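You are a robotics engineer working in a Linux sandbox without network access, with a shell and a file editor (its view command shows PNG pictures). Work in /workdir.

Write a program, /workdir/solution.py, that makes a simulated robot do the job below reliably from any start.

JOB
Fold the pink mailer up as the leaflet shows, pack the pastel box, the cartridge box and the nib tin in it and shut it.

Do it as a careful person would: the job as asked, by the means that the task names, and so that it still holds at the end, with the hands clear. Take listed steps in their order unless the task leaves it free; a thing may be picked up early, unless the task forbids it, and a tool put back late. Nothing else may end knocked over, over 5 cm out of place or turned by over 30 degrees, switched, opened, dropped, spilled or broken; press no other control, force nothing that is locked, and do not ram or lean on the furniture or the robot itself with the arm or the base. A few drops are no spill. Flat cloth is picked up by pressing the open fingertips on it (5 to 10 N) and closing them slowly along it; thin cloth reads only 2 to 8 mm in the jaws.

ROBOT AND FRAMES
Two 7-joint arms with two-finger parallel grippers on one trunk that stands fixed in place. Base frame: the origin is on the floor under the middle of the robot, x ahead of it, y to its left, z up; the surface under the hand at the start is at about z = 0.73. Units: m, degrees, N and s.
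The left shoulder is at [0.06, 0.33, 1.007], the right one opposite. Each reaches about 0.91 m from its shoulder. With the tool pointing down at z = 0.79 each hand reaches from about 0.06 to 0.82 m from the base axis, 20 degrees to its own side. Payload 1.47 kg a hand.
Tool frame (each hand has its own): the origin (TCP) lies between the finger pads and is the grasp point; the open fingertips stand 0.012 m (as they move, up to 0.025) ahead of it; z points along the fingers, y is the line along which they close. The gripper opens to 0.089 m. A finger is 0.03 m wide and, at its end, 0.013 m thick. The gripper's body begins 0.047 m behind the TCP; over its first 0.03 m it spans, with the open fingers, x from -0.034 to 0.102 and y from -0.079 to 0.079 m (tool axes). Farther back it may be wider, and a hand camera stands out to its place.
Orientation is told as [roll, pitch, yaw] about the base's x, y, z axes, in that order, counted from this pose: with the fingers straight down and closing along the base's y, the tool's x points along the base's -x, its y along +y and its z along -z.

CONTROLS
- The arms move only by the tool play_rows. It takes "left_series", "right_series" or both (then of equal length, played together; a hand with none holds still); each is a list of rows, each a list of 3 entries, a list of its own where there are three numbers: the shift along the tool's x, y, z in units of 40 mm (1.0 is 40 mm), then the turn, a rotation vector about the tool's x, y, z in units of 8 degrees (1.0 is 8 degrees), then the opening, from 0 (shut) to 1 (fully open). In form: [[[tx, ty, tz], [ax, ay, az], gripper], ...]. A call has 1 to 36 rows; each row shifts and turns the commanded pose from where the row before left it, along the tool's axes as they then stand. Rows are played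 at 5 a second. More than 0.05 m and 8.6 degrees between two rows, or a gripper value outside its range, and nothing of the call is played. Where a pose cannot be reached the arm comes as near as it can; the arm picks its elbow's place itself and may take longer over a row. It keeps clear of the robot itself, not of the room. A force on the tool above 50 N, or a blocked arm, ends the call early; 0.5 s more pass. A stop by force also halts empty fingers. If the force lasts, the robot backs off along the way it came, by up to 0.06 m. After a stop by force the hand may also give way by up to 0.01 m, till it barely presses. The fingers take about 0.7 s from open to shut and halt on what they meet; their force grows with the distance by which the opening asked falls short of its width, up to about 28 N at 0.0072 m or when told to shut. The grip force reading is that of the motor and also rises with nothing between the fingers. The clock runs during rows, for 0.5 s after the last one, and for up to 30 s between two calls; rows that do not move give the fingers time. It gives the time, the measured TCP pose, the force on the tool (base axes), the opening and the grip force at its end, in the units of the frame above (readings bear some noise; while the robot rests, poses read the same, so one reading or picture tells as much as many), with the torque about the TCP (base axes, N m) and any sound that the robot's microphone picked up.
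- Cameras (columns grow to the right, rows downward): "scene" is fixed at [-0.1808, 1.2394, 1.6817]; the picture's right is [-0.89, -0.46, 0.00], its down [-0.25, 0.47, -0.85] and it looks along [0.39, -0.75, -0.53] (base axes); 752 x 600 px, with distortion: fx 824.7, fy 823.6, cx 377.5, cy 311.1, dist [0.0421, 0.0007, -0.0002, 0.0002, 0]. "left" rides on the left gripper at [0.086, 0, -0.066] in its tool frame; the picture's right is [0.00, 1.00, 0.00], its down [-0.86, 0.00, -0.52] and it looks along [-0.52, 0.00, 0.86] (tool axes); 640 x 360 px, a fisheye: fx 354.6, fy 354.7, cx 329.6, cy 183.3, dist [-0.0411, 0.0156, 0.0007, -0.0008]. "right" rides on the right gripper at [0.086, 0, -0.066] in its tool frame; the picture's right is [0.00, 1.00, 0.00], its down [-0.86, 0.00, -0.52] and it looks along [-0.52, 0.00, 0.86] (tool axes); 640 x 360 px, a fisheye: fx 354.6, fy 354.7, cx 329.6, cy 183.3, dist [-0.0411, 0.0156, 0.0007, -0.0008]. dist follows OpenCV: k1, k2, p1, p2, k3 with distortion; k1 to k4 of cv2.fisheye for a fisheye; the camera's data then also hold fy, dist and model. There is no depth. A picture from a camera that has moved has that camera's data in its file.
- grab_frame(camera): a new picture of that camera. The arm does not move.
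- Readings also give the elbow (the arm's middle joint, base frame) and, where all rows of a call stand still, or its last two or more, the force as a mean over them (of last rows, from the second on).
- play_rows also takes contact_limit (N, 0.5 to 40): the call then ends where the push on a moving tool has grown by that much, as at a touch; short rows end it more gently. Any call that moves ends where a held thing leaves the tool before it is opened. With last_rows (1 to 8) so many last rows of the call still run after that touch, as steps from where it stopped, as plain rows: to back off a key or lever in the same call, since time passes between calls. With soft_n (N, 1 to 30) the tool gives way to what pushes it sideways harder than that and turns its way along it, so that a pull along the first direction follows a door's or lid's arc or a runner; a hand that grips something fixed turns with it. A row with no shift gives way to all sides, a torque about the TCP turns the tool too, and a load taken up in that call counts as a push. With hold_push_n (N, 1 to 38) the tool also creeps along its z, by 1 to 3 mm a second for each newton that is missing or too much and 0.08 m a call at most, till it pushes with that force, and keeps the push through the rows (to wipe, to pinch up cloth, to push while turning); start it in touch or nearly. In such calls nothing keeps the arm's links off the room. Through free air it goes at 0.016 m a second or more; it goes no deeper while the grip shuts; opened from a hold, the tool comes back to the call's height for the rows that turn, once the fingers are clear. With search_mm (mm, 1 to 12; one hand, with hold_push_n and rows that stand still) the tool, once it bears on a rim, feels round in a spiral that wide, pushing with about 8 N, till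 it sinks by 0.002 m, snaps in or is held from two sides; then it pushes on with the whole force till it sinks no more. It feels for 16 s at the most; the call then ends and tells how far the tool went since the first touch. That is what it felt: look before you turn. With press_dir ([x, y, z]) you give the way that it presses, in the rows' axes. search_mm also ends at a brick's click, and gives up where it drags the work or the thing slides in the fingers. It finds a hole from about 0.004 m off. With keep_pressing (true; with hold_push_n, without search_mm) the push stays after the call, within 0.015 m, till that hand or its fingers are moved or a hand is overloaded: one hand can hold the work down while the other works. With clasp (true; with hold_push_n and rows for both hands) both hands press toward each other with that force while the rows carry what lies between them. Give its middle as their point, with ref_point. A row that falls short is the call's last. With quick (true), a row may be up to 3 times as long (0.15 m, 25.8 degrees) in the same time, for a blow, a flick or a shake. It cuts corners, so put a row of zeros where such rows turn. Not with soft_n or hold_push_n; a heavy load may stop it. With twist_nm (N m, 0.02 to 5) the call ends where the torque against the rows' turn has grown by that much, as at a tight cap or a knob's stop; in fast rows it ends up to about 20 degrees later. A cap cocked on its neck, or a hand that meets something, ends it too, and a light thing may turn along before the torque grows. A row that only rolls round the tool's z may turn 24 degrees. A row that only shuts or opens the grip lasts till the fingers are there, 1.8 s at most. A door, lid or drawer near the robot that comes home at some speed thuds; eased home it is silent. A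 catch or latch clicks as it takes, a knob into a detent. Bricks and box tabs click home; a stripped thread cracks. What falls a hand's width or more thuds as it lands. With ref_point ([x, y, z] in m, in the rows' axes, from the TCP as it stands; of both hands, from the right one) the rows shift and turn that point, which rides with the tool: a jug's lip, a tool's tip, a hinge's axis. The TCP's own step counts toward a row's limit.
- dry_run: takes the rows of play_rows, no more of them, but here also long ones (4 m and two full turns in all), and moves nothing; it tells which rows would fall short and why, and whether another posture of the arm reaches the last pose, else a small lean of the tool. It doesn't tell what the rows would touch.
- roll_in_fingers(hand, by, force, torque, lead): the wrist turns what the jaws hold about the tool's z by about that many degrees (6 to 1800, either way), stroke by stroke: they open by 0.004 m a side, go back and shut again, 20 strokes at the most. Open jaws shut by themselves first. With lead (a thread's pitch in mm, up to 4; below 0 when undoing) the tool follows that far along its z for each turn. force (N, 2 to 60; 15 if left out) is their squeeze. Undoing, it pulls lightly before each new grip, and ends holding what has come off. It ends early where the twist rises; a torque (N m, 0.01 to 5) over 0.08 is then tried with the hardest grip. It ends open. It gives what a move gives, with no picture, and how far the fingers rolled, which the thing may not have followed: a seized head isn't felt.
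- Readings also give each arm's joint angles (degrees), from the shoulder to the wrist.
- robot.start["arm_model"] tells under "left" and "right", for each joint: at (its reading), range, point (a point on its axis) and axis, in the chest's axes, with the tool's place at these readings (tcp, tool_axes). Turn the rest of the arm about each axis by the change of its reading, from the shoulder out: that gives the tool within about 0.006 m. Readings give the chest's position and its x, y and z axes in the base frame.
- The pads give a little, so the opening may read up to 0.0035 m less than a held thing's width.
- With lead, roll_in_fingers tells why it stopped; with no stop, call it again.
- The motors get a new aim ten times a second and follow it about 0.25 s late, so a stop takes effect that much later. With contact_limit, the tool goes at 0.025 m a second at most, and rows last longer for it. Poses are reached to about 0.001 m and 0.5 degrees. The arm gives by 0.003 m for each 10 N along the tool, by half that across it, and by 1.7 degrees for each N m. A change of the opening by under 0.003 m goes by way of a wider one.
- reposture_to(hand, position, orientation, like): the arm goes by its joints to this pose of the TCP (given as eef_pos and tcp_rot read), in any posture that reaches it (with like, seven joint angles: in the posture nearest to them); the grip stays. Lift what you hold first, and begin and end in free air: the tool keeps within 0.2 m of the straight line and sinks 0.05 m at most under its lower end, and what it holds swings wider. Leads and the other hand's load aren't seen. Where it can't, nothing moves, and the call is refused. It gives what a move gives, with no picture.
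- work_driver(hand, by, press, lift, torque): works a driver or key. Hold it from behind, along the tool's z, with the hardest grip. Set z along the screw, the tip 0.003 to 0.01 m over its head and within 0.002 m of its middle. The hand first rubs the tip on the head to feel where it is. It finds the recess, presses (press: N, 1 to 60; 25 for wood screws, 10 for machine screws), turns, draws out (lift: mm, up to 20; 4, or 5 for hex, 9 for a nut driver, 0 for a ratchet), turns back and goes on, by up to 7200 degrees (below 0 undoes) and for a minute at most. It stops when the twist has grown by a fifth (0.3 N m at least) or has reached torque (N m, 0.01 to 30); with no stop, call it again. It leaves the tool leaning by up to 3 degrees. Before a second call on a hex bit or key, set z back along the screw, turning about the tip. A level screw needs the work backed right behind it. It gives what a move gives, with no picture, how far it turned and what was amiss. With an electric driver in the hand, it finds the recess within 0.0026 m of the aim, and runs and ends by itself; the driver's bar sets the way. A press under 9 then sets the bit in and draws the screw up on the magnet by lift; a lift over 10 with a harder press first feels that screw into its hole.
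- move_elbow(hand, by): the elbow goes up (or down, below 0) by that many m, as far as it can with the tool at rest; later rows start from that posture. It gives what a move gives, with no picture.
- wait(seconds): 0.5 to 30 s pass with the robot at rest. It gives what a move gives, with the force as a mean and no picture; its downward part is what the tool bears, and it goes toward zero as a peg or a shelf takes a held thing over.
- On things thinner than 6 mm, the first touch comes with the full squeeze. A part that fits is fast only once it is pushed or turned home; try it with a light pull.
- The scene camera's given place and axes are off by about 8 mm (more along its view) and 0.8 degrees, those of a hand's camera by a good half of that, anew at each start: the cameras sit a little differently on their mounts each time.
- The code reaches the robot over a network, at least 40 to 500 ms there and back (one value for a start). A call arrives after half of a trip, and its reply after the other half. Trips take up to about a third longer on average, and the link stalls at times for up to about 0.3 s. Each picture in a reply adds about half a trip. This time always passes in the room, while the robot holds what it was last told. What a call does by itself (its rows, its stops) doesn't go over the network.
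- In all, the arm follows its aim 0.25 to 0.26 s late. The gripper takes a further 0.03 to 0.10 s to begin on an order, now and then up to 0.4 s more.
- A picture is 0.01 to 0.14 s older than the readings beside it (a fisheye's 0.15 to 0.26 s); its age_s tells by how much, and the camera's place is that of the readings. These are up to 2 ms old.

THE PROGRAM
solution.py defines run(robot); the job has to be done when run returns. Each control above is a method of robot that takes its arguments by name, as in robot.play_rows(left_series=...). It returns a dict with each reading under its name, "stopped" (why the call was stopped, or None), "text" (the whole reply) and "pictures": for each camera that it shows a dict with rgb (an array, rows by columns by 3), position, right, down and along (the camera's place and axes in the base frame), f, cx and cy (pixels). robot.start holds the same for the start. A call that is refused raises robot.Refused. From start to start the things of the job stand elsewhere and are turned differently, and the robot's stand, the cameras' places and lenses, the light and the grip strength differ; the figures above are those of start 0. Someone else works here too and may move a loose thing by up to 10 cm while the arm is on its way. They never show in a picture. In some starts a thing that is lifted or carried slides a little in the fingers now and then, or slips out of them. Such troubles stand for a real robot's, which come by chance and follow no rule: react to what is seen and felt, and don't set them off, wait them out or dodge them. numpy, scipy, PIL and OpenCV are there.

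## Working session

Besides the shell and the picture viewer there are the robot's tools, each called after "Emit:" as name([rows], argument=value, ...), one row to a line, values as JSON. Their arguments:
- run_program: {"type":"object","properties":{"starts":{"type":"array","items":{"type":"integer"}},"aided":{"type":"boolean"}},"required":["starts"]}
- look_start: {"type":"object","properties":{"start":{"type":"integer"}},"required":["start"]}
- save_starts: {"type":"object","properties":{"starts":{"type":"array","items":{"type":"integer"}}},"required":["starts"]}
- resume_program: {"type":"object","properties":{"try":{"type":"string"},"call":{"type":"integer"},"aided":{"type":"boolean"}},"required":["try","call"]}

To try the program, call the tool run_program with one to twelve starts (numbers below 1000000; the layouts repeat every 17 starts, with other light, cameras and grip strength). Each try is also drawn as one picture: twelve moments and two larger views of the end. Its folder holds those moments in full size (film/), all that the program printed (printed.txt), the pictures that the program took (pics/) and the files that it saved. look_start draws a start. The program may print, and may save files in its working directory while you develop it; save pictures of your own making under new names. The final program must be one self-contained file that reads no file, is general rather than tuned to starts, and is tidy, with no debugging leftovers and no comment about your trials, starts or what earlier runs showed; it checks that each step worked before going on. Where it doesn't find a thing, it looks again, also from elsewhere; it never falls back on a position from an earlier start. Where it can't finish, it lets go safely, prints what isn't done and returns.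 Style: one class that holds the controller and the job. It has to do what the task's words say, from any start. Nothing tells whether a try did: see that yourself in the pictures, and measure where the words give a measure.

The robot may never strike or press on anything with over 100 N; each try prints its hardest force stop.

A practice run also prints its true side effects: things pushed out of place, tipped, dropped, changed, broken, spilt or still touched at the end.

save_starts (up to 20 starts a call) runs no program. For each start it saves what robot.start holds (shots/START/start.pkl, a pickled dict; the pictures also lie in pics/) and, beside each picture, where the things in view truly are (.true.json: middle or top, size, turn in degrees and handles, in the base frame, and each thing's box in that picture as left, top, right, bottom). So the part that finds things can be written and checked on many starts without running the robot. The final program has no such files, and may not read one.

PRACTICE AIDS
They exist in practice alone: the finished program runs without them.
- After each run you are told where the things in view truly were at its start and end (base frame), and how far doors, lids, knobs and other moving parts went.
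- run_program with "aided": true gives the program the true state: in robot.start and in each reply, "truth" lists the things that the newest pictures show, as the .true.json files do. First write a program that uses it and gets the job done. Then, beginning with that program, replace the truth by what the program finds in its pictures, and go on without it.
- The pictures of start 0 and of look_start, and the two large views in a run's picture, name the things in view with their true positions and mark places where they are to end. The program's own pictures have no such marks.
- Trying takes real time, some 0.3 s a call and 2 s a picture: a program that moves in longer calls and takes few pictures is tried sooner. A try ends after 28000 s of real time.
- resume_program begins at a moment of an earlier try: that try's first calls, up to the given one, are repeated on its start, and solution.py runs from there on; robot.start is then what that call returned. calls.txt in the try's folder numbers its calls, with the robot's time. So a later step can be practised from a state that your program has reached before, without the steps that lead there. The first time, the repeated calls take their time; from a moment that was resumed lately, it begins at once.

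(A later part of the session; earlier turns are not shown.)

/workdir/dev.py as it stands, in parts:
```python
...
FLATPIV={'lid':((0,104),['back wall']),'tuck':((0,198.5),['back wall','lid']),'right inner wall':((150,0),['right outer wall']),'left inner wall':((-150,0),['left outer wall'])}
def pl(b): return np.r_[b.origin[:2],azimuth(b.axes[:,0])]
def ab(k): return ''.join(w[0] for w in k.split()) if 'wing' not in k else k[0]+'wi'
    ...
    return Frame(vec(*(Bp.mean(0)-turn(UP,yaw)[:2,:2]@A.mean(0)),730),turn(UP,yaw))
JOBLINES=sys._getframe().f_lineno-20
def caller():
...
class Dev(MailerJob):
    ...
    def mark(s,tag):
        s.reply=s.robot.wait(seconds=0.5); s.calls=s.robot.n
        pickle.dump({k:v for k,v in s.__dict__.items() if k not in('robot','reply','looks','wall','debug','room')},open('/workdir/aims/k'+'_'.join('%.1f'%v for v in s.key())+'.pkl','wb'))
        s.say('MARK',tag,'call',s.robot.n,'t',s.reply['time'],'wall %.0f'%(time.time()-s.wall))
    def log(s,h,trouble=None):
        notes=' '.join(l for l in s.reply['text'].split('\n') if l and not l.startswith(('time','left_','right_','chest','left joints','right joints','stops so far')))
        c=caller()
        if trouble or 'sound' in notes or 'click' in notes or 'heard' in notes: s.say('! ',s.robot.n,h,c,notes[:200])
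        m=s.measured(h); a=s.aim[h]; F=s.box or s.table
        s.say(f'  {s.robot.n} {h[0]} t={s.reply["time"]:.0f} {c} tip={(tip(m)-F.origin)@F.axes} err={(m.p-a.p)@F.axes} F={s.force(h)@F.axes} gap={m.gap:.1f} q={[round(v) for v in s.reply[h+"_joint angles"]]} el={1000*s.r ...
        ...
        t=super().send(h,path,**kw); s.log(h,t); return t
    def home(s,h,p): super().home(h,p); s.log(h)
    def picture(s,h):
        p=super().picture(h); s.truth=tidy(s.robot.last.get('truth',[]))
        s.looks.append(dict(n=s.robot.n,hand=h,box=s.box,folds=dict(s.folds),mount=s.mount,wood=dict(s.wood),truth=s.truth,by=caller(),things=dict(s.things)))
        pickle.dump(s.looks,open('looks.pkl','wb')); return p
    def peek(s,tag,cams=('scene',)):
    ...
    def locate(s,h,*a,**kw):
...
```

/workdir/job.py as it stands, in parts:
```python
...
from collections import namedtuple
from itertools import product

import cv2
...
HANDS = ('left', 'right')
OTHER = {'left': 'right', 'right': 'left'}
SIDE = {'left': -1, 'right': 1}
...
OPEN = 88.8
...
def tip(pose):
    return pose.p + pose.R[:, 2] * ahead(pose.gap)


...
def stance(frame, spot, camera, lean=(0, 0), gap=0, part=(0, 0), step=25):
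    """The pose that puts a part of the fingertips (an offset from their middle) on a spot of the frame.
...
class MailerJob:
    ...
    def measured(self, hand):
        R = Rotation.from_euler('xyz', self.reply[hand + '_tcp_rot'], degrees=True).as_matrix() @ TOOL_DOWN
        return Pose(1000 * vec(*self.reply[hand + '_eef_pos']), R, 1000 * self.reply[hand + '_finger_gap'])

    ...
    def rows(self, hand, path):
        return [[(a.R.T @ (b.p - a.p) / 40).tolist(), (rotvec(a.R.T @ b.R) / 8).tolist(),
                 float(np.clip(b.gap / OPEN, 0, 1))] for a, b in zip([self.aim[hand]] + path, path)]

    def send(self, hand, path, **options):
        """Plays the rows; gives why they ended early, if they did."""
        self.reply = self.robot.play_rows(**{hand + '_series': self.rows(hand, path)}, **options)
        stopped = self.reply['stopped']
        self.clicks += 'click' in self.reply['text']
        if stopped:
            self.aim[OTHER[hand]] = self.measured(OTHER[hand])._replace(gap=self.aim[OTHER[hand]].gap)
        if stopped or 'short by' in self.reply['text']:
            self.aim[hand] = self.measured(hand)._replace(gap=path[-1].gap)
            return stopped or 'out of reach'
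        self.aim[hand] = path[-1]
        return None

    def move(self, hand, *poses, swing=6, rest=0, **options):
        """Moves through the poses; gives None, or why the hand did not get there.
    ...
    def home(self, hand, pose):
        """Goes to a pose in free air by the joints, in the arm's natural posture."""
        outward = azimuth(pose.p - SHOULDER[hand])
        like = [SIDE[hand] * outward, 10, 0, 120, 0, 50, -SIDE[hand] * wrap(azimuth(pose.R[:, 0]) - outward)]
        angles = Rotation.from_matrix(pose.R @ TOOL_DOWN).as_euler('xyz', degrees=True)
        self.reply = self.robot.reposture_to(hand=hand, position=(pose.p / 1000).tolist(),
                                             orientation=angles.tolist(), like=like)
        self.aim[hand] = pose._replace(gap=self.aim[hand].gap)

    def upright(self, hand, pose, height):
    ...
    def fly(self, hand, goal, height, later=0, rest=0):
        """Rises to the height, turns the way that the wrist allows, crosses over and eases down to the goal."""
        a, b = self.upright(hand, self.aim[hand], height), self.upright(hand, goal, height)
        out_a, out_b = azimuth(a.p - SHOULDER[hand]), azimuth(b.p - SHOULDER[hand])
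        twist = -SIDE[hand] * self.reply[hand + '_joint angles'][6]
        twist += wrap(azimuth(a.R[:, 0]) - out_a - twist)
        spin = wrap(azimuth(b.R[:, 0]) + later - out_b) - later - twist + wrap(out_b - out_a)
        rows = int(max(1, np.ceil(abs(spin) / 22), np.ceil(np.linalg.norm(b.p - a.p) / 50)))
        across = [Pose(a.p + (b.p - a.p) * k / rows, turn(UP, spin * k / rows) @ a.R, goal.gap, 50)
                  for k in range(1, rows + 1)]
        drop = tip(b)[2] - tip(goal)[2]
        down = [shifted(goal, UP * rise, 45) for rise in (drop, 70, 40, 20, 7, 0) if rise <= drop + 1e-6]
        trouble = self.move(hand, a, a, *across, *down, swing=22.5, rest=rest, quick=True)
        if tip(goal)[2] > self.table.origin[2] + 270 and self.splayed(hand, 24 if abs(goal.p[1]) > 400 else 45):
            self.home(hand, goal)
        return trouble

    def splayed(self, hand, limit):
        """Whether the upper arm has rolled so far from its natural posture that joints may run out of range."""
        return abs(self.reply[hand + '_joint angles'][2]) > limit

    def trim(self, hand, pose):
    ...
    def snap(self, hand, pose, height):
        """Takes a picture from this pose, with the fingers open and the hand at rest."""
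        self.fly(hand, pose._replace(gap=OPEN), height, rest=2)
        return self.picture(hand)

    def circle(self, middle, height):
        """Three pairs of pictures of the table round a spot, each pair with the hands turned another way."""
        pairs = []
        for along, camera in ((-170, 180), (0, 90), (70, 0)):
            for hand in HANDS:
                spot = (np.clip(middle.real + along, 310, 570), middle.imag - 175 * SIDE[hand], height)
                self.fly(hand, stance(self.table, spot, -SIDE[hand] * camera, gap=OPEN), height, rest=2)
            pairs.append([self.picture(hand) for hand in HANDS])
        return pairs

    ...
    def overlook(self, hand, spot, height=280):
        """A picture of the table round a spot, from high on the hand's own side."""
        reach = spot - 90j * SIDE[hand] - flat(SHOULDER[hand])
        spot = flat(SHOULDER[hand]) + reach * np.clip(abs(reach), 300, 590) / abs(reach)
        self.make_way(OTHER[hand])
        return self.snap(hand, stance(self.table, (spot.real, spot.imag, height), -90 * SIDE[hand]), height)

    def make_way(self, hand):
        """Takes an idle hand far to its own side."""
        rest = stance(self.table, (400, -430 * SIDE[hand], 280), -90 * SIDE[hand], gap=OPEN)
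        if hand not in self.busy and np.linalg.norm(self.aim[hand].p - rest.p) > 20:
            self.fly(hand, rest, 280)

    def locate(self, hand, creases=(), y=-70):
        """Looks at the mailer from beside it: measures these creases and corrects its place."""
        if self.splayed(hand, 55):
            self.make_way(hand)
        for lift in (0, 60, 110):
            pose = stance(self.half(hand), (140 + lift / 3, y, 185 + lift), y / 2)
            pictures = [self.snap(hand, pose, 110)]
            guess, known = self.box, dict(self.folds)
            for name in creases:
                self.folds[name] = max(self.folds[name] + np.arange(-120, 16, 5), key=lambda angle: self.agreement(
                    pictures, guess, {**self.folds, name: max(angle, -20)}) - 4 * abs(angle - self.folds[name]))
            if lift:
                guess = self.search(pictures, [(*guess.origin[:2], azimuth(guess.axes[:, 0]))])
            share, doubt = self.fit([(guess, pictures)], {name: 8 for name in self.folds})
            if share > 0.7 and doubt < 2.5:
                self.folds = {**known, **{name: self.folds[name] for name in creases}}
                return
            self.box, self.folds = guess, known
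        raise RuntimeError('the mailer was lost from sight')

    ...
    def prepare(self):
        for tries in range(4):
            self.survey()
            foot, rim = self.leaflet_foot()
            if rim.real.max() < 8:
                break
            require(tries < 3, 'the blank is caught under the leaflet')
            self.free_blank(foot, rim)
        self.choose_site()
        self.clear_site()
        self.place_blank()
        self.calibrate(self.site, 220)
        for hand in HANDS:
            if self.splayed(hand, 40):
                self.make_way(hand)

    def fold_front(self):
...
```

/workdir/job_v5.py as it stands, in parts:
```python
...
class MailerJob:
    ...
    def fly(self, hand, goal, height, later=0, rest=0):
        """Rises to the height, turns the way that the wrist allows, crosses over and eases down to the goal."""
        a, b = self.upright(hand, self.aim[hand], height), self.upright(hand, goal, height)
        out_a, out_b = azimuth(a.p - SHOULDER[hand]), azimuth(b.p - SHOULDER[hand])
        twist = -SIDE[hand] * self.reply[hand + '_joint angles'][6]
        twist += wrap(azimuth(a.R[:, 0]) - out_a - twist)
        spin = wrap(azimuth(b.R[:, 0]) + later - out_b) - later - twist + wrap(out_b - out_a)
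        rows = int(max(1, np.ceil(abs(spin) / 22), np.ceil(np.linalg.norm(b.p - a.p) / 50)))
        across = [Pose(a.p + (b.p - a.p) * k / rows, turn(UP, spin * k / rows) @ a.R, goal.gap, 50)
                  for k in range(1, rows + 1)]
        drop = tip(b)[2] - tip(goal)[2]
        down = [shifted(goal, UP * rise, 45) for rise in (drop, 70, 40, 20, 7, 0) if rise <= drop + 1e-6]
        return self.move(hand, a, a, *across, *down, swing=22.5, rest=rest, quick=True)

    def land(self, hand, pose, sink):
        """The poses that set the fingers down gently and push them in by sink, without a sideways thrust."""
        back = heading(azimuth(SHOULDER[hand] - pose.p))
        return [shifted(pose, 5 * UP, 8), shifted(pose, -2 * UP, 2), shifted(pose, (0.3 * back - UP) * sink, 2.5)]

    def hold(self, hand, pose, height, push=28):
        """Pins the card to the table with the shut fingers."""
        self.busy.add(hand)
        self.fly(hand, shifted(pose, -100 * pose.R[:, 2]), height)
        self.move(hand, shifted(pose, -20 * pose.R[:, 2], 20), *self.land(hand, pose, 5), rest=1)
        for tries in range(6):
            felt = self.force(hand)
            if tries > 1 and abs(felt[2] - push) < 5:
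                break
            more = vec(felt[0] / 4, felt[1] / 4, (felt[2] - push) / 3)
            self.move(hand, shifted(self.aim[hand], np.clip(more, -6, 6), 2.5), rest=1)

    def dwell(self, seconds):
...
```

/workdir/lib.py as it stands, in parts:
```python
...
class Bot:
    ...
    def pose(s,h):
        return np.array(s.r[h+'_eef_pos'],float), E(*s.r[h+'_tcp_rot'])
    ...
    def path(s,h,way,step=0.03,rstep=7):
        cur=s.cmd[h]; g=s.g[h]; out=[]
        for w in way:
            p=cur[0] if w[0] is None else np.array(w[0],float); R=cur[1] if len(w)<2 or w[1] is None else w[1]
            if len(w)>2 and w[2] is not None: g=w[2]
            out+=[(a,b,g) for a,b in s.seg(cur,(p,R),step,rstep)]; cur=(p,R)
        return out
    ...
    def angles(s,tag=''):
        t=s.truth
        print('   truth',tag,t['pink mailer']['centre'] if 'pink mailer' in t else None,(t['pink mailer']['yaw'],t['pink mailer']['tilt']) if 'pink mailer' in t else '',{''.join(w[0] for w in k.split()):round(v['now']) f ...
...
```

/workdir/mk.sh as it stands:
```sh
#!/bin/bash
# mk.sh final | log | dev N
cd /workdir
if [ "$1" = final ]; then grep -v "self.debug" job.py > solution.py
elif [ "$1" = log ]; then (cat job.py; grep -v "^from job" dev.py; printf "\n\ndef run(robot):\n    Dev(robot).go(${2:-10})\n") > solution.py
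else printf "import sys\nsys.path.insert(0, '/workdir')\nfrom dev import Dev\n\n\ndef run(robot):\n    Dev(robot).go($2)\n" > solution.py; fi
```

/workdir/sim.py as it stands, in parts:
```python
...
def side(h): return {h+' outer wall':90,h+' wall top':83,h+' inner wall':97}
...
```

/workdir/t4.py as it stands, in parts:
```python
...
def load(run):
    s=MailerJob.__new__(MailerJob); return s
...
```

View /workdir/runs/130_start51/film.png

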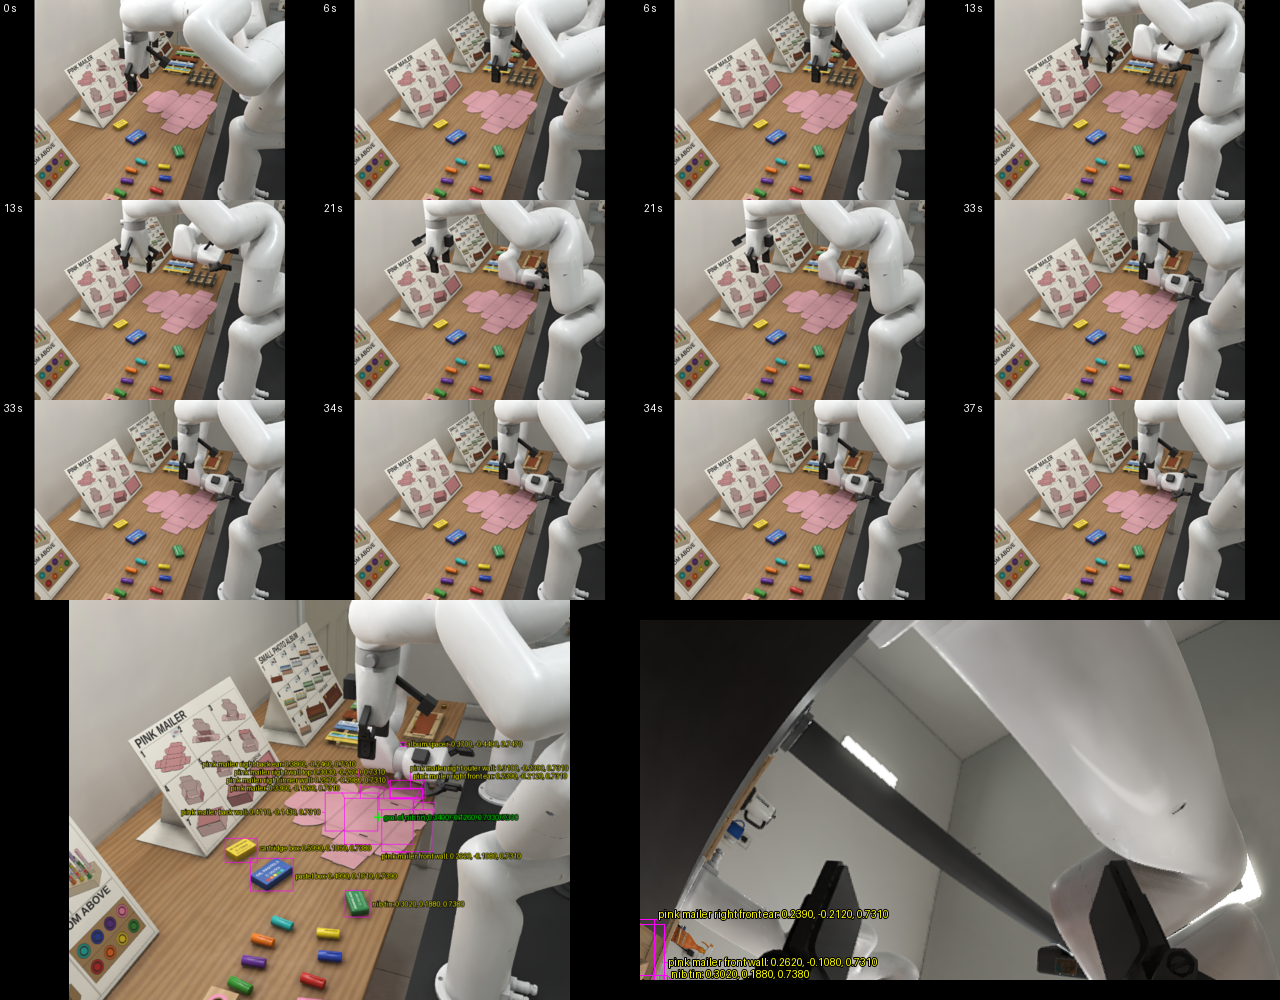

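```bash
cd /workdir; for d in runs/128_* runs/129_* runs/130_*; do echo -n "$d: "; for n in $(grep reposture $d/calls.txt | cut -d' ' -f1); do grep "^  $n [lr] " $d/log.txt | grep "fly:" | sed -e 's/.*t=[0-9]* fly:[0-9]*<//' -e 's/F=.*//' | tr '\n' ';'; done; echo; done | cut -c1-420; cat runs/130_start51/printed.txt | head; ls runs/130_start51; python3 - <<'E'
import pickle,numpy as np,glob
for d in sorted(glob.glob('shots/*/start.pkl'),key=lambda f:int(f.split('/')[1])):
    s=pickle.load(open(d,'rb')); print(d.split('/')[1],s['left_joint angles'],s['right_joint angles'])
E
```

```text
runs/128_start35: circle:555 tip=[ 329.7 -239.6  299.8] err=[-0.3  0.4 -0.2] ;make_way:625 tip=[-562.4  -56.3  280.2] err=[0.  0.  0.2] ;make_way:625 tip=[-562.8  -55.7  279.7] err=[-0.4 -0.2 -0.3] ;
runs/128_start36: circle:555 tip=[ 330.6 -239.9  300.2] err=[0.6 0.1 0.2] ;overlook:619 tip=[ 90.7  48.6 292.2] err=[ 0.7 -0.1 -0.3] ;make_way:625 tip=[-455.4  -96.5  280.1] err=[-0.1 -0.6  0. ] ;make_way:625 tip=[-455.1  -96.3  280.4] err=[ 0.  -0.1  0.4] ;make_way:625 tip=[-455.5  -97.   279.6] err=[-0.5 -0.3 -0.4] ;
runs/128_start38: circle:555 tip=[ 329.9 -239.8  300.3] err=[-0.1  0.2  0.3] ;make_way:625 tip=[400.5 -62.1 280.5] err=[ 0.6 -0.7  0.5] ;make_way:625 tip=[-458.8  -34.2  279.5] err=[-0.3 -0.3 -0.5] ;make_way:625 tip=[-457.2  -31.2  279.9] err=[-0.3 -0.2 -0.1] ;make_way:625 tip=[-456.   -29.   279.9] err=[ 0.   0.  -0.2] ;
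runs/128_start40: circle:555 tip=[ 330.1 -240.5  300. ] err=[ 0.1 -0.5  0. ] ;overlook:619 tip=[ 78.4  92.8 292. ] err=[-0.2 -0.1 -0.2] ;make_way:625 tip=[408.4  18.7 280. ] err=[-0.   0.1 -0.1] ;make_way:625 tip=[-459.2  -77.7  280.5] err=[ 0.3 -0.8  0.5] ;make_way:625 tip=[-457.2  -98.5  280. ] err=[-0.4 -0.   0. ] ;make_way:625 tip=[-456.4  -96.2  280.7] err=[0.2 0.2 0.5] ;
runs/128_start42: circle:555 tip=[330.5 109.9 299.6] err=[ 0.5 -0.1 -0.4] ;overlook:619 tip=[ 86.9  72.8 292.4] err=[0.1 0.2 0.2] ;make_way:625 tip=[405.9 -79.8 280.1] err=[ 0.6 -0.1  0.1] ;make_way:625 tip=[-454.6  -75.   281. ] err=[ 0.1 -0.2  0.9] ;fold_side:1296 tip=[-160.6  -69.5  256.5] err=[-0.5  0.5 -0.6] ;
runs/128_start43: make_way:625 tip=[-664.7  229.1  280.2] err=[ 0.  -0.4  0.1] ;
runs/129_start41: circle:558 tip=[ 330.  -239.5  299.7] err=[ 0.   0.5 -0.3] ;make_way:628 tip=[405.4 -83.  280.7] err=[ 0.6 -0.2  0.7] ;make_way:628 tip=[-455.6  -72.3  279.8] err=[ 0.7 -0.  -0.1] ;make_way:628 tip=[-454.7  -92.8  280. ] err=[ 0.3 -0.1 -0.1] ;make_way:628 tip=[-455.2  -91.3  279.8] err=[ 0.1  0.1 -0.1] ;
runs/129_start44: make_way:628 tip=[291.  -97.  279.8] err=[-0.4  0.2 -0.3] ;
runs/129_start45: make_way:628 tip=[-516.8  -48.5  279.8] err=[-0.  -0.2 -0.2] ;make_way:628 tip=[-513.2  -76.2  280.2] err=[ 0.  -0.3  0.2] ;make_way:628 tip=[-512.9  -74.2  280. ] err=[0.1 0.1 0.1] ;
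runs/129_start46: 
runs/129_start47: make_way:628 tip=[ -15.2 -733.   279.9] err=[ 0.2 -0.  -0.1] ;make_way:628 tip=[-505.4  -99.8  280. ] err=[-0.6 -0.2  0. ] ;
runs/129_start48: make_way:628 tip=[-649.1  252.7  280.3] err=[0.  0.5 0.3] ;make_way:628 tip=[-510.6 -101.5  279.5] err=[-0.2 -0.2 -0.3] ;
runs/129_start49: circle:558 tip=[ 329.9 -240.3  299.7] err=[-0.1 -0.3 -0.4] ;overlook:622 tip=[ 86.1  21.8 291.8] err=[ 0.4  0.5 -0.4] ;make_way:628 tip=[-455.7  -69.2  280.4] err=[-0.1  0.1  0.4] ;make_way:628 tip=[-451.2 -103.   279.6] err=[-0.9  0.1 -0.5] ;make_way:628 tip=[-448.7 -106.5  279.8] err=[ 0.1  0.6 -0.2] ;make_way:628 tip=[-447.9 -108.1  280.6] err=[0.4 0.7 0.5] ;
runs/129_start59: overlook:622 tip=[ 89.8  52.  292.2] err=[-0.2  0.5 -0.1] ;make_way:628 tip=[405.3 -83.5 280.3] err=[-0.4 -0.6  0.3] ;
runs/130_start51: circle:560 tip=[ 159.1 -166.8  274.1] err=[-158.8   71.2  -38.2] ;
runs/130_start52: 
runs/130_start53: 
runs/130_start55: 
runs/130_start57: 
runs/130_start58: 
FAILED laying the blank out PicklingError("Can't pickle <class '<run_path>.Frame'>: import of module '<run_path>' failed")
calls.txt
film
film.png
log.txt
looks.pkl
pics
printed.txt
solution.py
0 [38.9, -18.2, -15.2, 122.0, -4.8, 75.6, -154.3] [-55.8, 38.8, 91.7, 106.8, -39.8, 78.0, -133.8]
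1 [28.5, -2.2, 3.3, 113.6, 0.1, 68.6, -148.3] [-71.1, -30.8, 45.0, 118.3, 21.4, 84.9, 147.5]
2 [52.4, -25.6, -27.4, 121.2, -11.6, 82.1, -151.1] [41.7, -7.8, -13.3, 121.1, -2.0, 66.4, -150.7]
3 [73.6, -21.2, -48.4, 119.9, -16.3, 75.2, -148.6] [77.8, -14.7, -55.2, 124.3, -13.3, 64.8, -150.8]
4 [97.9, -23.1, -74.9, 121.1, -24.2, 67.2, -145.8] [79.4, -33.5, -46.0, 121.4, -23.6, 83.8, -138.8]
5 [39.2, -15.5, -14.5, 122.9, -4.0, 72.1, -153.5] [75.2, -40.9, -44.4, 128.2, -27.4, 84.2, -138.3]
6 [72.1, -30.4, -43.1, 126.6, -20.8, 77.4, -142.1] [42.9, -8.6, -13.8, 113.1, -2.1, 75.3, -150.2]
7 [98.9, -22.3, -73.8, 116.9, -22.6, 71.1, -146.0] [83.2, -20.1, -49.6, 116.2, -15.6, 77.6, -141.2]
8 [34.9, -28.9, -16.5, 126.6, -8.0, 81.4, -158.4] [83.2, -20.2, -51.2, 121.7, -16.4, 71.9, -141.0]
9 [36.2, -8.2, 4.5, 108.5, 0.7, 79.7, -139.5] [-73.6, -56.1, 55.9, 138.5, 43.7, 83.7, 139.8]
10 [40.6, -8.2, 0.5, 108.6, 0.1, 79.7, -139.0] [76.0, -39.8, -43.0, 123.2, -25.9, 88.4, -138.9]
11 [29.1, 3.4, 7.1, 104.2, -0.4, 72.4, -143.7] [-82.5, -24.6, 63.1, 122.8, 23.2, 70.4, 150.2]
12 [27.1, -5.6, 2.4, 114.6, 0.2, 71.0, -150.5] [-55.9, -24.4, 43.1, 130.9, 17.7, 68.4, 157.8]
13 [26.6, 2.7, 8.5, 109.8, -0.4, 67.5, -144.7] [74.3, -35.5, -63.5, 124.4, -32.5, 75.7, -155.4]
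14 [27.4, -5.6, 2.3, 110.5, 0.2, 75.1, -150.3] [74.0, -23.2, -61.4, 119.6, -21.2, 73.2, -159.0]
15 [35.6, -26.9, -16.1, 124.3, -7.3, 81.7, -157.8] [22.8, -3.3, 2.7, 115.2, 0.2, 68.0, -154.6]
16 [40.3, -11.3, -13.0, 117.4, -2.6, 73.7, -151.8] [66.5, -27.2, -51.6, 121.2, -21.5, 77.4, -156.9]
```

```bash
cd /workdir; grep -n "splayed" job.py; python3 - <<'E'
s=open('job.py').read()
def rep(a,b,n=1):
    global s
    assert s.count(a)==n,(a,s.count(a)); s=s.replace(a,b)
rep('''        self.reply = self.robot.reposture_to(hand=hand, position=(pose.p / 1000).tolist(),
                                             orientation=angles.tolist(), like=like)
        self.aim[hand] = pose._replace(gap=self.aim[hand].gap)
''','''        pose = pose._replace(gap=self.aim[hand].gap)
        with suppress(self.robot.Refused):
            self.reply = self.robot.reposture_to(hand=hand, position=(pose.p / 1000).tolist(),
                                                 orientation=angles.tolist(), like=like)
            self.aim[hand] = pose
            if not self.reply['stopped'] and np.linalg.norm(self.measured(hand).p - pose.p) < 10:
                return
            self.slacken(*HANDS)
        self.move(hand, pose)
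''')
rep('''from itertools import product
''','''from contextlib import suppress
from itertools import product
''')
rep('''    def send(self, hand, path, **options):
        """Plays the rows; gives why they ended early, if they did."""
        self.reply = self.robot.play_rows(**{hand + '_series': self.rows(hand, path)}, **options)
        stopped = self.reply['stopped']
        self.clicks += 'click' in self.reply['text']
        if stopped:
            self.aim[OTHER[hand]] = self.measured(OTHER[hand])._replace(gap=self.aim[OTHER[hand]].gap)
        if stopped or 'short by' in self.reply['text']:
            self.aim[hand] = self.measured(hand)._replace(gap=path[-1].gap)
            return stopped or 'out of reach'
        self.aim[hand] = path[-1]
        return None
''','''    def slacken(self, *hands):
        """After a stop the robot aims at the poses where the hands are."""
        for hand in hands:
            self.aim[hand] = self.measured(hand)._replace(gap=self.aim[hand].gap)

    def send(self, hand, path, **options):
        """Plays the rows; gives why they ended early, if they did."""
        self.reply = self.robot.play_rows(**{hand + '_series': self.rows(hand, path)}, **options)
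        self.clicks += 'click' in self.reply['text']
        self.aim[hand] = path[-1]
        if self.reply['stopped']:
            self.slacken(*HANDS)
        elif 'short by' in self.reply['text']:
            self.slacken(hand)
            return 'out of reach'
        return self.reply['stopped']
''')
rep('''        trouble = self.move(hand, a, a, *across, *down, swing=22.5, rest=rest, quick=True)
        if tip(goal)[2] > self.table.origin[2] + 270 and self.splayed(hand, 24 if abs(goal.p[1]) > 400 else 45):
            self.home(hand, goal)
        return trouble

    def splayed(self, hand, limit):
        """Whether the upper arm has rolled so far from its natural posture that joints may run out of range."""
        return abs(self.reply[hand + '_joint angles'][2]) > limit
''','''        return self.move(hand, a, a, *across, *down, swing=22.5, rest=rest, quick=True)

    def splay(self, hand):
        """How far the upper arm has rolled from its natural posture; far from it, joints run out of range."""
        return abs(self.reply[hand + '_joint angles'][2])

    def make_way(self, hand):
        """Takes an idle hand far to its own side, where the arm also has room to swing back into its natural posture."""
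        rest = stance(self.table, (400, -430 * SIDE[hand], 280), -90 * SIDE[hand], gap=OPEN)
        if hand not in self.busy:
            if np.linalg.norm(self.aim[hand].p - rest.p) > 20:
                self.fly(hand, rest, 280)
            if self.splay(hand) > 24:
                self.home(hand, rest)

    def limber(self, hand, limit=45):
        if self.splay(hand) > limit:
            self.make_way(hand)
''')
a=s.index('    def make_way(self, hand):\n        """Takes an idle hand far to its own side."""'); b=s.index('    def locate(self')
s=s[:a]+s[b:]
rep('''        if self.splayed(hand, 55):
            self.make_way(hand)
''','''        self.limber(hand, 55)
''')
rep('''            if self.splayed(hand, 40):
                self.make_way(hand)
''','''            self.limber(hand, 40)
''')
rep('''                self.fly(hand, stance(self.table, spot, -SIDE[hand] * camera''','''                self.limber(hand, 40)
                self.fly(hand, stance(self.table, spot, -SIDE[hand] * camera''')
rep('''        self.make_way(OTHER[hand])
        return self.snap(''','''        self.make_way(OTHER[hand])
        self.limber(hand)
        return self.snap(''')
open('job.py','w').write(s)
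s=open('dev.py').read()
rep("def home(s,h,p): super().home(h,p); s.log(h)","def home(s,h,p): super().home(h,p); s.log(h,s.reply['stopped'])")
rep("pickle.dump({k:v","if __name__=='dev': pickle.dump({k:v")
rep("pickle.dump(s.looks,open('looks.pkl','wb')); return p","pickle.dump(plain(s.looks),open('looks.pkl','wb')); return p")
rep("def pl(b):","""def plain(v):
    if isinstance(v,dict): return {k:plain(x) for k,x in v.items()}
    if isinstance(v,list): return [plain(x) for x in v]
    return tuple(v) if isinstance(v,Frame) else v
def pl(b):""")
rep("JOBLINES=sys._getframe().f_lineno-20","JOBLINES=sys._getframe().f_lineno-24")
open('dev.py','w').write(s)
E
./mk.sh log; python3 -c "import solution; print(solution.JOBLINES)"; wc -l job.py
```

```text
392:        if tip(goal)[2] > self.table.origin[2] + 270 and self.splayed(hand, 24 if abs(goal.p[1]) > 400 else 45):
396:    def splayed(self, hand, limit):
634:        if self.splayed(hand, 55):
1259:            if self.splayed(hand, 40):
1419
1419 job.py
```

Emit:
run_program(starts=[51,60,61,62])

```text
start 51: the program ran to its end; ended at 93 s after 40 calls; force stops 0; side effects: none; picture: runs/131_start51/film.png
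truly, at the start (base frame, m): pink mailer middle [0.336, -0.126, 0.731], turned -103.0 degrees; pastel box middle [0.499, 0.161, 0.739], turned -111.0 degrees; pink mailer inside top [0.34, -0.126, 0.733], turned -103.0 degrees; cartridge box middle [0.599, 0.105, 0.738], turned -114.0 degrees; nib tin middle [0.302, 0.188, 0.738], turned -58.0 degrees; pink mailer tuck flap middle [0.553, -0.175, 0.731], turned to -0.0 degrees (shut 90.0, open 0.0); pink mailer lid middle [0.484, -0.159, 0.731], turned to -0.0 degrees (shut 90.0, open 0.0); pink mailer right lid wing middle [0.463, -0.254, 0.731], turned to 0.0 degrees (shut 90.0, open 0.0); mailer leaflet middle [0.752, -0.064, 0.863], turned -92.0 degrees; pink mailer left lid wing middle [0.506, -0.065, 0.731], turned to 0.0 degrees (shut 90.0, open 0.0); pink mailer back wall middle [0.411, -0.143, 0.731], turned to -0.0 degrees (shut 90.0, open 0.0); pink mailer right back ear middle [0.386, -0.246, 0.731], turned to 0.0 degrees (shut 90.0, open 0.0); teal art marker cap middle [0.42, 0.289, 0.74], turned 82.0 degrees; orange art marker cap middle [0.436, 0.341, 0.74], turned 89.0 degrees; pink mailer left back ear middle [0.433, -0.039, 0.731], turned to 0.0 degrees (shut 90.0, open 0.0); yellow art marker cap middle [0.328, 0.286, 0.74], turned 102.0 degrees
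truly, at the end (base frame, m): pink mailer middle [0.336, -0.126, 0.731], turned -103.0 degrees; pastel box middle [0.499, 0.161, 0.739], turned -111.0 degrees; pink mailer inside top [0.34, -0.126, 0.733], turned -103.0 degrees; cartridge box middle [0.599, 0.105, 0.738], turned -114.0 degrees; nib tin middle [0.302, 0.188, 0.738], turned -58.0 degrees; pink mailer tuck flap middle [0.553, -0.175, 0.731], turned to -0.0 degrees (shut 90.0, open 0.0); pink mailer right lid wing middle [0.463, -0.254, 0.731], turned to 0.0 degrees (shut 90.0, open 0.0); pink mailer lid middle [0.484, -0.159, 0.731], turned to -0.0 degrees (shut 90.0, open 0.0); mailer leaflet middle [0.752, -0.064, 0.863], turned -92.0 degrees; pink mailer left lid wing middle [0.506, -0.065, 0.731], turned to 0.0 degrees (shut 90.0, open 0.0); pink mailer right back ear middle [0.386, -0.246, 0.731], turned to 0.0 degrees (shut 90.0, open 0.0); pink mailer back wall middle [0.411, -0.143, 0.731], turned to -0.0 degrees (shut 90.0, open 0.0); pink mailer left back ear middle [0.433, -0.039, 0.731], turned to 0.0 degrees (shut 90.0, open 0.0); pink mailer left inner wall middle [0.376, 0.047, 0.731], turned to -0.0 degrees (shut 90.0, open 0.0); pink mailer left wall top middle [0.369, 0.018, 0.731], turned to -0.0 degrees (shut 90.0, open 0.0); teal art marker cap middle [0.42, 0.289, 0.74], turned 82.0 degrees
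truly, parts that move: pink mailer tuck flap turns from 90 (shut) to 0 (open) degrees: -0 at the start, -0 to -0 on the way, -0 at the end; pink mailer lid turns from 90 (shut) to 0 (open) degrees: -0 at the start, -0 to -0 on the way, -0 at the end; pink mailer right lid wing turns from 90 (shut) to 0 (open) degrees: 0 at the start, 0 to 0 on the way, 0 at the end; pink mailer left lid wing turns from 90 (shut) to 0 (open) degrees: 0 at the start, 0 to 0 on the way, 0 at the end; pink mailer back wall turns from 90 (shut) to 0 (open) degrees: -0 at the start, -0 to -0 on the way, -0 at the end; pink mailer right back ear turns from 90 (shut) to 0 (open) degrees: 0 at the start, 0 to 0 on the way, 0 at the end; pink mailer left back ear turns from 90 (shut) to 0 (open) degrees: 0 at the start, 0 to 0 on the way, 0 at the end; pink mailer left inner wall turns from 90 (shut) to 0 (open) degrees: -0 at the start, -0 to -0 on the way, -0 at the end
FAILED laying the blank out RuntimeError('the flat mailer was not found')

start 60: the program ran to its end; ended at 867 s after 382 calls; force stops 0; side effects: none; picture: runs/131_start60/film.png
truly, at the start (base frame, m): pink mailer middle [0.509, -0.264, 0.731], turned -62.0 degrees; pastel box middle [0.487, 0.055, 0.739], turned -98.0 degrees; pink mailer inside top [0.513, -0.262, 0.733], turned -62.0 degrees; cartridge box middle [0.724, 0.031, 0.738], turned -136.0 degrees; nib tin middle [0.567, 0.03, 0.738], turned -178.0 degrees; yellow art marker cap middle [0.428, 0.136, 0.74], turned 102.0 degrees; teal art marker cap middle [0.52, 0.139, 0.74], turned 82.0 degrees; blue art marker cap middle [0.407, 0.186, 0.74], turned 102.0 degrees; orange art marker cap middle [0.536, 0.191, 0.74],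 turned 89.0 degrees; red art marker cap middle [0.417, 0.247, 0.74], turned 87.0 degrees; purple art marker cap middle [0.53, 0.242, 0.74], turned 98.0 degrees; pink mailer left inner wall middle [0.426, -0.108, 0.731], turned to -0.0 degrees (shut 90.0, open 0.0); pink art marker cap middle [0.406, 0.292, 0.74], turned 103.0 degrees; pink mailer left front ear middle [0.393, -0.206, 0.731], turned to -0.0 degrees (shut 90.0, open 0.0); green art marker cap middle [0.529, 0.296, 0.74], turned 80.0 degrees; pink mailer left outer wall middle [0.455, -0.162, 0.731], turned to -0.0 degrees (shut 90.0, open 0.0)
truly, at the end (base frame, m): pink mailer middle [0.49, -0.128, 0.731], turned -90.0 degrees; pastel box middle [0.49, -0.09, 0.742], turned -175.0 degrees; pink mailer inside top [0.494, -0.128, 0.733], turned -90.0 degrees; cartridge box middle [0.481, -0.137, 0.741], turned -179.0 degrees; nib tin middle [0.479, -0.177, 0.741], turned -2.0 degrees; pink mailer lid middle [0.49, -0.128, 0.785], turned to 90.9 degrees (shut 90.0, open 0.0); pink mailer left wall top middle [0.489, -0.043, 0.787], turned to 76.5 degrees (shut 90.0, open 0.0); pink mailer tuck flap middle [0.443, -0.128, 0.759], turned to 88.6 degrees (shut 90.0, open 0.0); pink mailer front wall middle [0.441, -0.128, 0.759], turned to 89.1 degrees (shut 90.0, open 0.0); pink mailer left lid wing middle [0.49, -0.052, 0.765], turned to 93.4 degrees (shut 90.0, open 0.0); pink mailer left inner wall middle [0.489, -0.047, 0.761], turned to 102.6 degrees (shut 90.0, open 0.0); pink mailer left front ear middle [0.461, -0.043, 0.758], turned to 89.4 degrees (shut 90.0, open 0.0); pink mailer left outer wall middle [0.489, -0.04, 0.759], turned to 89.7 degrees (shut 90.0, open 0.0); pink mailer right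 wall top middle [0.49, -0.213, 0.787], turned to 77.9 degrees (shut 90.0, open 0.0); pink mailer back wall middle [0.538, -0.128, 0.759], turned to 91.4 degrees (shut 90.0, open 0.0); pink mailer right lid wing middle [0.491, -0.204, 0.765], turned to 93.6 degrees (shut 90.0, open 0.0)
truly, parts that move: pink mailer left inner wall turns from 90 (shut) to 0 (open) degrees: -0 at the start, -0 to 122.8 on the way, 102.6 at the end; pink mailer left front ear turns from 90 (shut) to 0 (open) degrees: -0 at the start, -27.9 to 172 on the way, 89.4 at the end; pink mailer left outer wall turns from 90 (shut) to 0 (open) degrees: -0 at the start, -11.6 to 90.5 on the way, 89.7 at the end; pink mailer front wall turns from 90 (shut) to 0 (open) degrees: 0 at the start, 0 to 146.8 on the way, 89.1 at the end; pink mailer left wall top turns from 90 (shut) to 0 (open) degrees: -0 at the start, -0.2 to 80.7 on the way, 76.5 at the end; pink mailer left back ear turns from 90 (shut) to 0 (open) degrees: 0 at the start, -38.4 to 145.8 on the way, 89.4 at the end; pink mailer right front ear turns from 90 (shut) to 0 (open) degrees: -0 at the start, -27.9 to 172 on the way, 89.4 at the end; pink mailer right outer wall turns from 90 (shut) to 0 (open) degrees: -0 at the start, -0 to 90.5 on the way, 89.6 at the end
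DONE 10

start 61: the program ran to its end; ended at 672 s after 275 calls; force stops 0; side effects: none; picture: runs/131_start61/film.png
truly, at the start (base frame, m): pink mailer middle [0.561, -0.242, 0.731], turned -81.0 degrees; pastel box middle [0.435, -0.066, 0.739], turned 110.0 degrees; pink mailer inside top [0.565, -0.241, 0.733], turned -81.0 degrees; cartridge box middle [0.487, 0.033, 0.738], turned 105.0 degrees; nib tin middle [0.597, 0.026, 0.738], turned 0.0 degrees; pink mailer right front ear middle [0.504, -0.359, 0.731], turned to -0.0 degrees (shut 90.0, open 0.0); pink mailer front wall middle [0.486, -0.254, 0.731], turned to 0.0 degrees (shut 90.0, open 0.0); pink mailer right outer wall middle [0.58, -0.357, 0.731], turned to -0.0 degrees (shut 90.0, open 0.0); pink mailer right wall top middle [0.585, -0.387, 0.731], turned to -0.0 degrees (shut 90.0, open 0.0); pink mailer left front ear middle [0.47, -0.149, 0.731], turned to -0.0 degrees (shut 90.0, open 0.0); pink mailer right inner wall middle [0.59, -0.417, 0.731], turned to -0.0 degrees (shut 90.0, open 0.0); yellow art marker cap middle [0.478, 0.136, 0.74], turned 102.0 degrees; blue art marker cap middle [0.457, 0.186, 0.74], turned 102.0 degrees; pink mailer right back ear middle [0.652, -0.335, 0.731], turned to 0.0 degrees (shut 90.0, open 0.0); pink mailer left outer wall middle [0.542, -0.128, 0.731], turned to -0.0 degrees (shut 90.0, open 0.0); pink mailer back wall middle [0.637, -0.23, 0.731], turned to -0.0 degrees (shut 90.0, open 0.0)
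truly, at the end (base frame, m): pink mailer middle [0.485, -0.144, 0.731], turned -86.0 degrees; pastel box middle [0.682, 0.286, 0.739], turned 90.0 degrees; pink mailer inside top [0.489, -0.144, 0.733], turned -86.0 degrees; cartridge box middle [0.686, 0.2, 0.738], turned -89.0 degrees; nib tin middle [0.677, 0.108, 0.738], turned -90.0 degrees; pink mailer right wall top middle [0.491, -0.229, 0.787], turned to 77.3 degrees (shut 90.0, open 0.0); pink mailer right lid wing middle [0.539, -0.238, 0.834], turned to -0.6 degrees (shut 90.0, open 0.0); pink mailer right front ear middle [0.459, -0.231, 0.76], turned to 89.4 degrees (shut 90.0, open 0.0); pink mailer right inner wall middle [0.49, -0.225, 0.761], turned to 101.8 degrees (shut 90.0, open 0.0); pink mailer right outer wall middle [0.491, -0.232, 0.759], turned to 89.6 degrees (shut 90.0, open 0.0); pink mailer left lid wing middle [0.527, -0.045, 0.834], turned to 0.2 degrees (shut 90.0, open 0.0); pink mailer tuck flap middle [0.533, -0.141, 0.905], turned to -1.4 degrees (shut 90.0, open 0.0); pink mailer lid middle [0.533, -0.141, 0.834], turned to -0.5 degrees (shut 90.0, open 0.0); pink mailer front wall middle [0.433, -0.147, 0.758], turned to 81.8 degrees (shut 90.0, open 0.0); pink mailer back wall middle [0.534, -0.141, 0.759], turned to 90.9 degrees (shut 90.0, open 0.0); pink mailer left wall top middle [0.48, -0.059, 0.787], turned to 80.6 degrees (shut 90.0, open 0.0)
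truly, parts that move: pink mailer right front ear turns from 90 (shut) to 0 (open) degrees: -0 at the start, -27.9 to 172 on the way, 89.4 at the end; pink mailer front wall turns from 90 (shut) to 0 (open) degrees: 0 at the start, 0 to 146.8 on the way, 81.8 at the end; pink mailer right outer wall turns from 90 (shut) to 0 (open) degrees: -0 at the start, -0 to 90.6 on the way, 89.6 at the end; pink mailer right wall top turns from 90 (shut) to 0 (open) degrees: -0 at the start, -0 to 79.3 on the way, 77.3 at the end; pink mailer left front ear turns from 90 (shut) to 0 (open) degrees: -0 at the start, -27.9 to 172 on the way, 89.7 at the end; pink mailer right inner wall turns from 90 (shut) to 0 (open) degrees: -0 at the start, -0 to 122.8 on the way, 101.8 at the end; pink mailer right back ear turns from 90 (shut) to 0 (open) degrees: 0 at the start, -39.3 to 144.1 on the way, 89.9 at the end; pink mailer left outer wall turns from 90 (shut) to 0 (open) degrees: -0 at the start, -12.8 to 90.5 on the way, 89.6 at the end
FAILED the tuck flap and wings RuntimeError('the tuck flap is not in the fingers')

start 62: the program ran to its end; ended at 1074 s after 431 calls; force stops 0; side effects: none; picture: runs/131_start62/film.png
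truly, at the start (base frame, m): pink mailer middle [0.565, -0.285, 0.731], turned -150.0 degrees; pastel box middle [0.51, 0.044, 0.739], turned -164.0 degrees; pink mailer inside top [0.567, -0.288, 0.733], turned -150.0 degrees; cartridge box middle [0.517, -0.088, 0.738], turned -128.0 degrees; nib tin middle [0.68, 0.137, 0.738], turned 74.0 degrees; yellow art marker cap middle [0.479, 0.185, 0.74], turned 102.0 degrees; blue art marker cap middle [0.457, 0.236, 0.74], turned 102.0 degrees; teal art marker cap middle [0.57, 0.189, 0.74], turned 82.0 degrees; pink mailer right wall top middle [0.438, -0.359, 0.731], turned to -0.0 degrees (shut 90.0, open 0.0); pink mailer right outer wall middle [0.464, -0.344, 0.731], turned to -0.0 degrees (shut 90.0, open 0.0); pink mailer right inner wall middle [0.412, -0.374, 0.731], turned to -0.0 degrees (shut 90.0, open 0.0); pink mailer right back ear middle [0.511, -0.403, 0.731], turned to 0.0 degrees (shut 90.0, open 0.0); orange art marker cap middle [0.586, 0.241, 0.74], turned 89.0 degrees; pink mailer right front ear middle [0.435, -0.274, 0.731], turned to -0.0 degrees (shut 90.0, open 0.0); red art marker cap middle [0.467, 0.297, 0.74], turned 87.0 degrees; album spacer middle [0.476, -0.545, 0.747], turned -90.0 degrees
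truly, at the end (base frame, m): pink mailer middle [0.472, -0.081, 0.731], turned -85.0 degrees; pastel box middle [0.471, -0.043, 0.742], turned 1.0 degrees; pink mailer inside top [0.476, -0.08, 0.733], turned -85.0 degrees; cartridge box middle [0.466, -0.09, 0.75], turned -177.0 degrees; nib tin middle [0.47, -0.13, 0.741], turned 3.0 degrees; pink mailer lid middle [0.472, -0.081, 0.785], turned to 90.9 degrees (shut 90.0, open 0.0); pink mailer left wall top middle [0.465, 0.004, 0.787], turned to 80.6 degrees (shut 90.0, open 0.0); pink mailer tuck flap middle [0.426, -0.084, 0.759], turned to 88.7 degrees (shut 90.0, open 0.0); pink mailer front wall middle [0.423, -0.085, 0.759], turned to 89.0 degrees (shut 90.0, open 0.0); pink mailer left lid wing middle [0.467, -0.005, 0.765], turned to 94.0 degrees (shut 90.0, open 0.0); pink mailer left front ear middle [0.437, 0.002, 0.758], turned to 89.4 degrees (shut 90.0, open 0.0); pink mailer left inner wall middle [0.466, 0.001, 0.761], turned to 98.6 degrees (shut 90.0, open 0.0); pink mailer left outer wall middle [0.465, 0.008, 0.759], turned to 89.6 degrees (shut 90.0, open 0.0); pink mailer right wall top middle [0.479, -0.166, 0.787], turned to 82.3 degrees (shut 90.0, open 0.0); pink mailer back wall middle [0.52, -0.077, 0.759], turned to 91.4 degrees (shut 90.0, open 0.0); pink mailer right lid wing middle [0.479, -0.156, 0.765], turned to 93.9 degrees (shut 90.0, open 0.0)
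truly, parts that move: pink mailer right wall top turns from 90 (shut) to 0 (open) degrees: -0 at the start, -0 to 86.2 on the way, 82.3 at the end; pink mailer right outer wall turns from 90 (shut) to 0 (open) degrees: -0 at the start, -0 to 90.6 on the way, 89.5 at the end; pink mailer right inner wall turns from 90 (shut) to 0 (open) degrees: -0 at the start, -0 to 123.9 on the way, 96.8 at the end; pink mailer right back ear turns from 90 (shut) to 0 (open) degrees: 0 at the start, -39.2 to 146.8 on the way, 89.4 at the end; pink mailer right front ear turns from 90 (shut) to 0 (open) degrees: -0 at the start, -27.9 to 172 on the way, 89.4 at the end; pink mailer right lid wing turns from 90 (shut) to 0 (open) degrees: 0 at the start, 0 to 172 on the way, 93.9 at the end; pink mailer front wall turns from 90 (shut) to 0 (open) degrees: 0 at the start, 0 to 146.8 on the way, 89 at the end; pink mailer left front ear turns from 90 (shut) to 0 (open) degrees: -0 at the start, -27.9 to 172 on the way, 89.4 at the end
DONE 10
```

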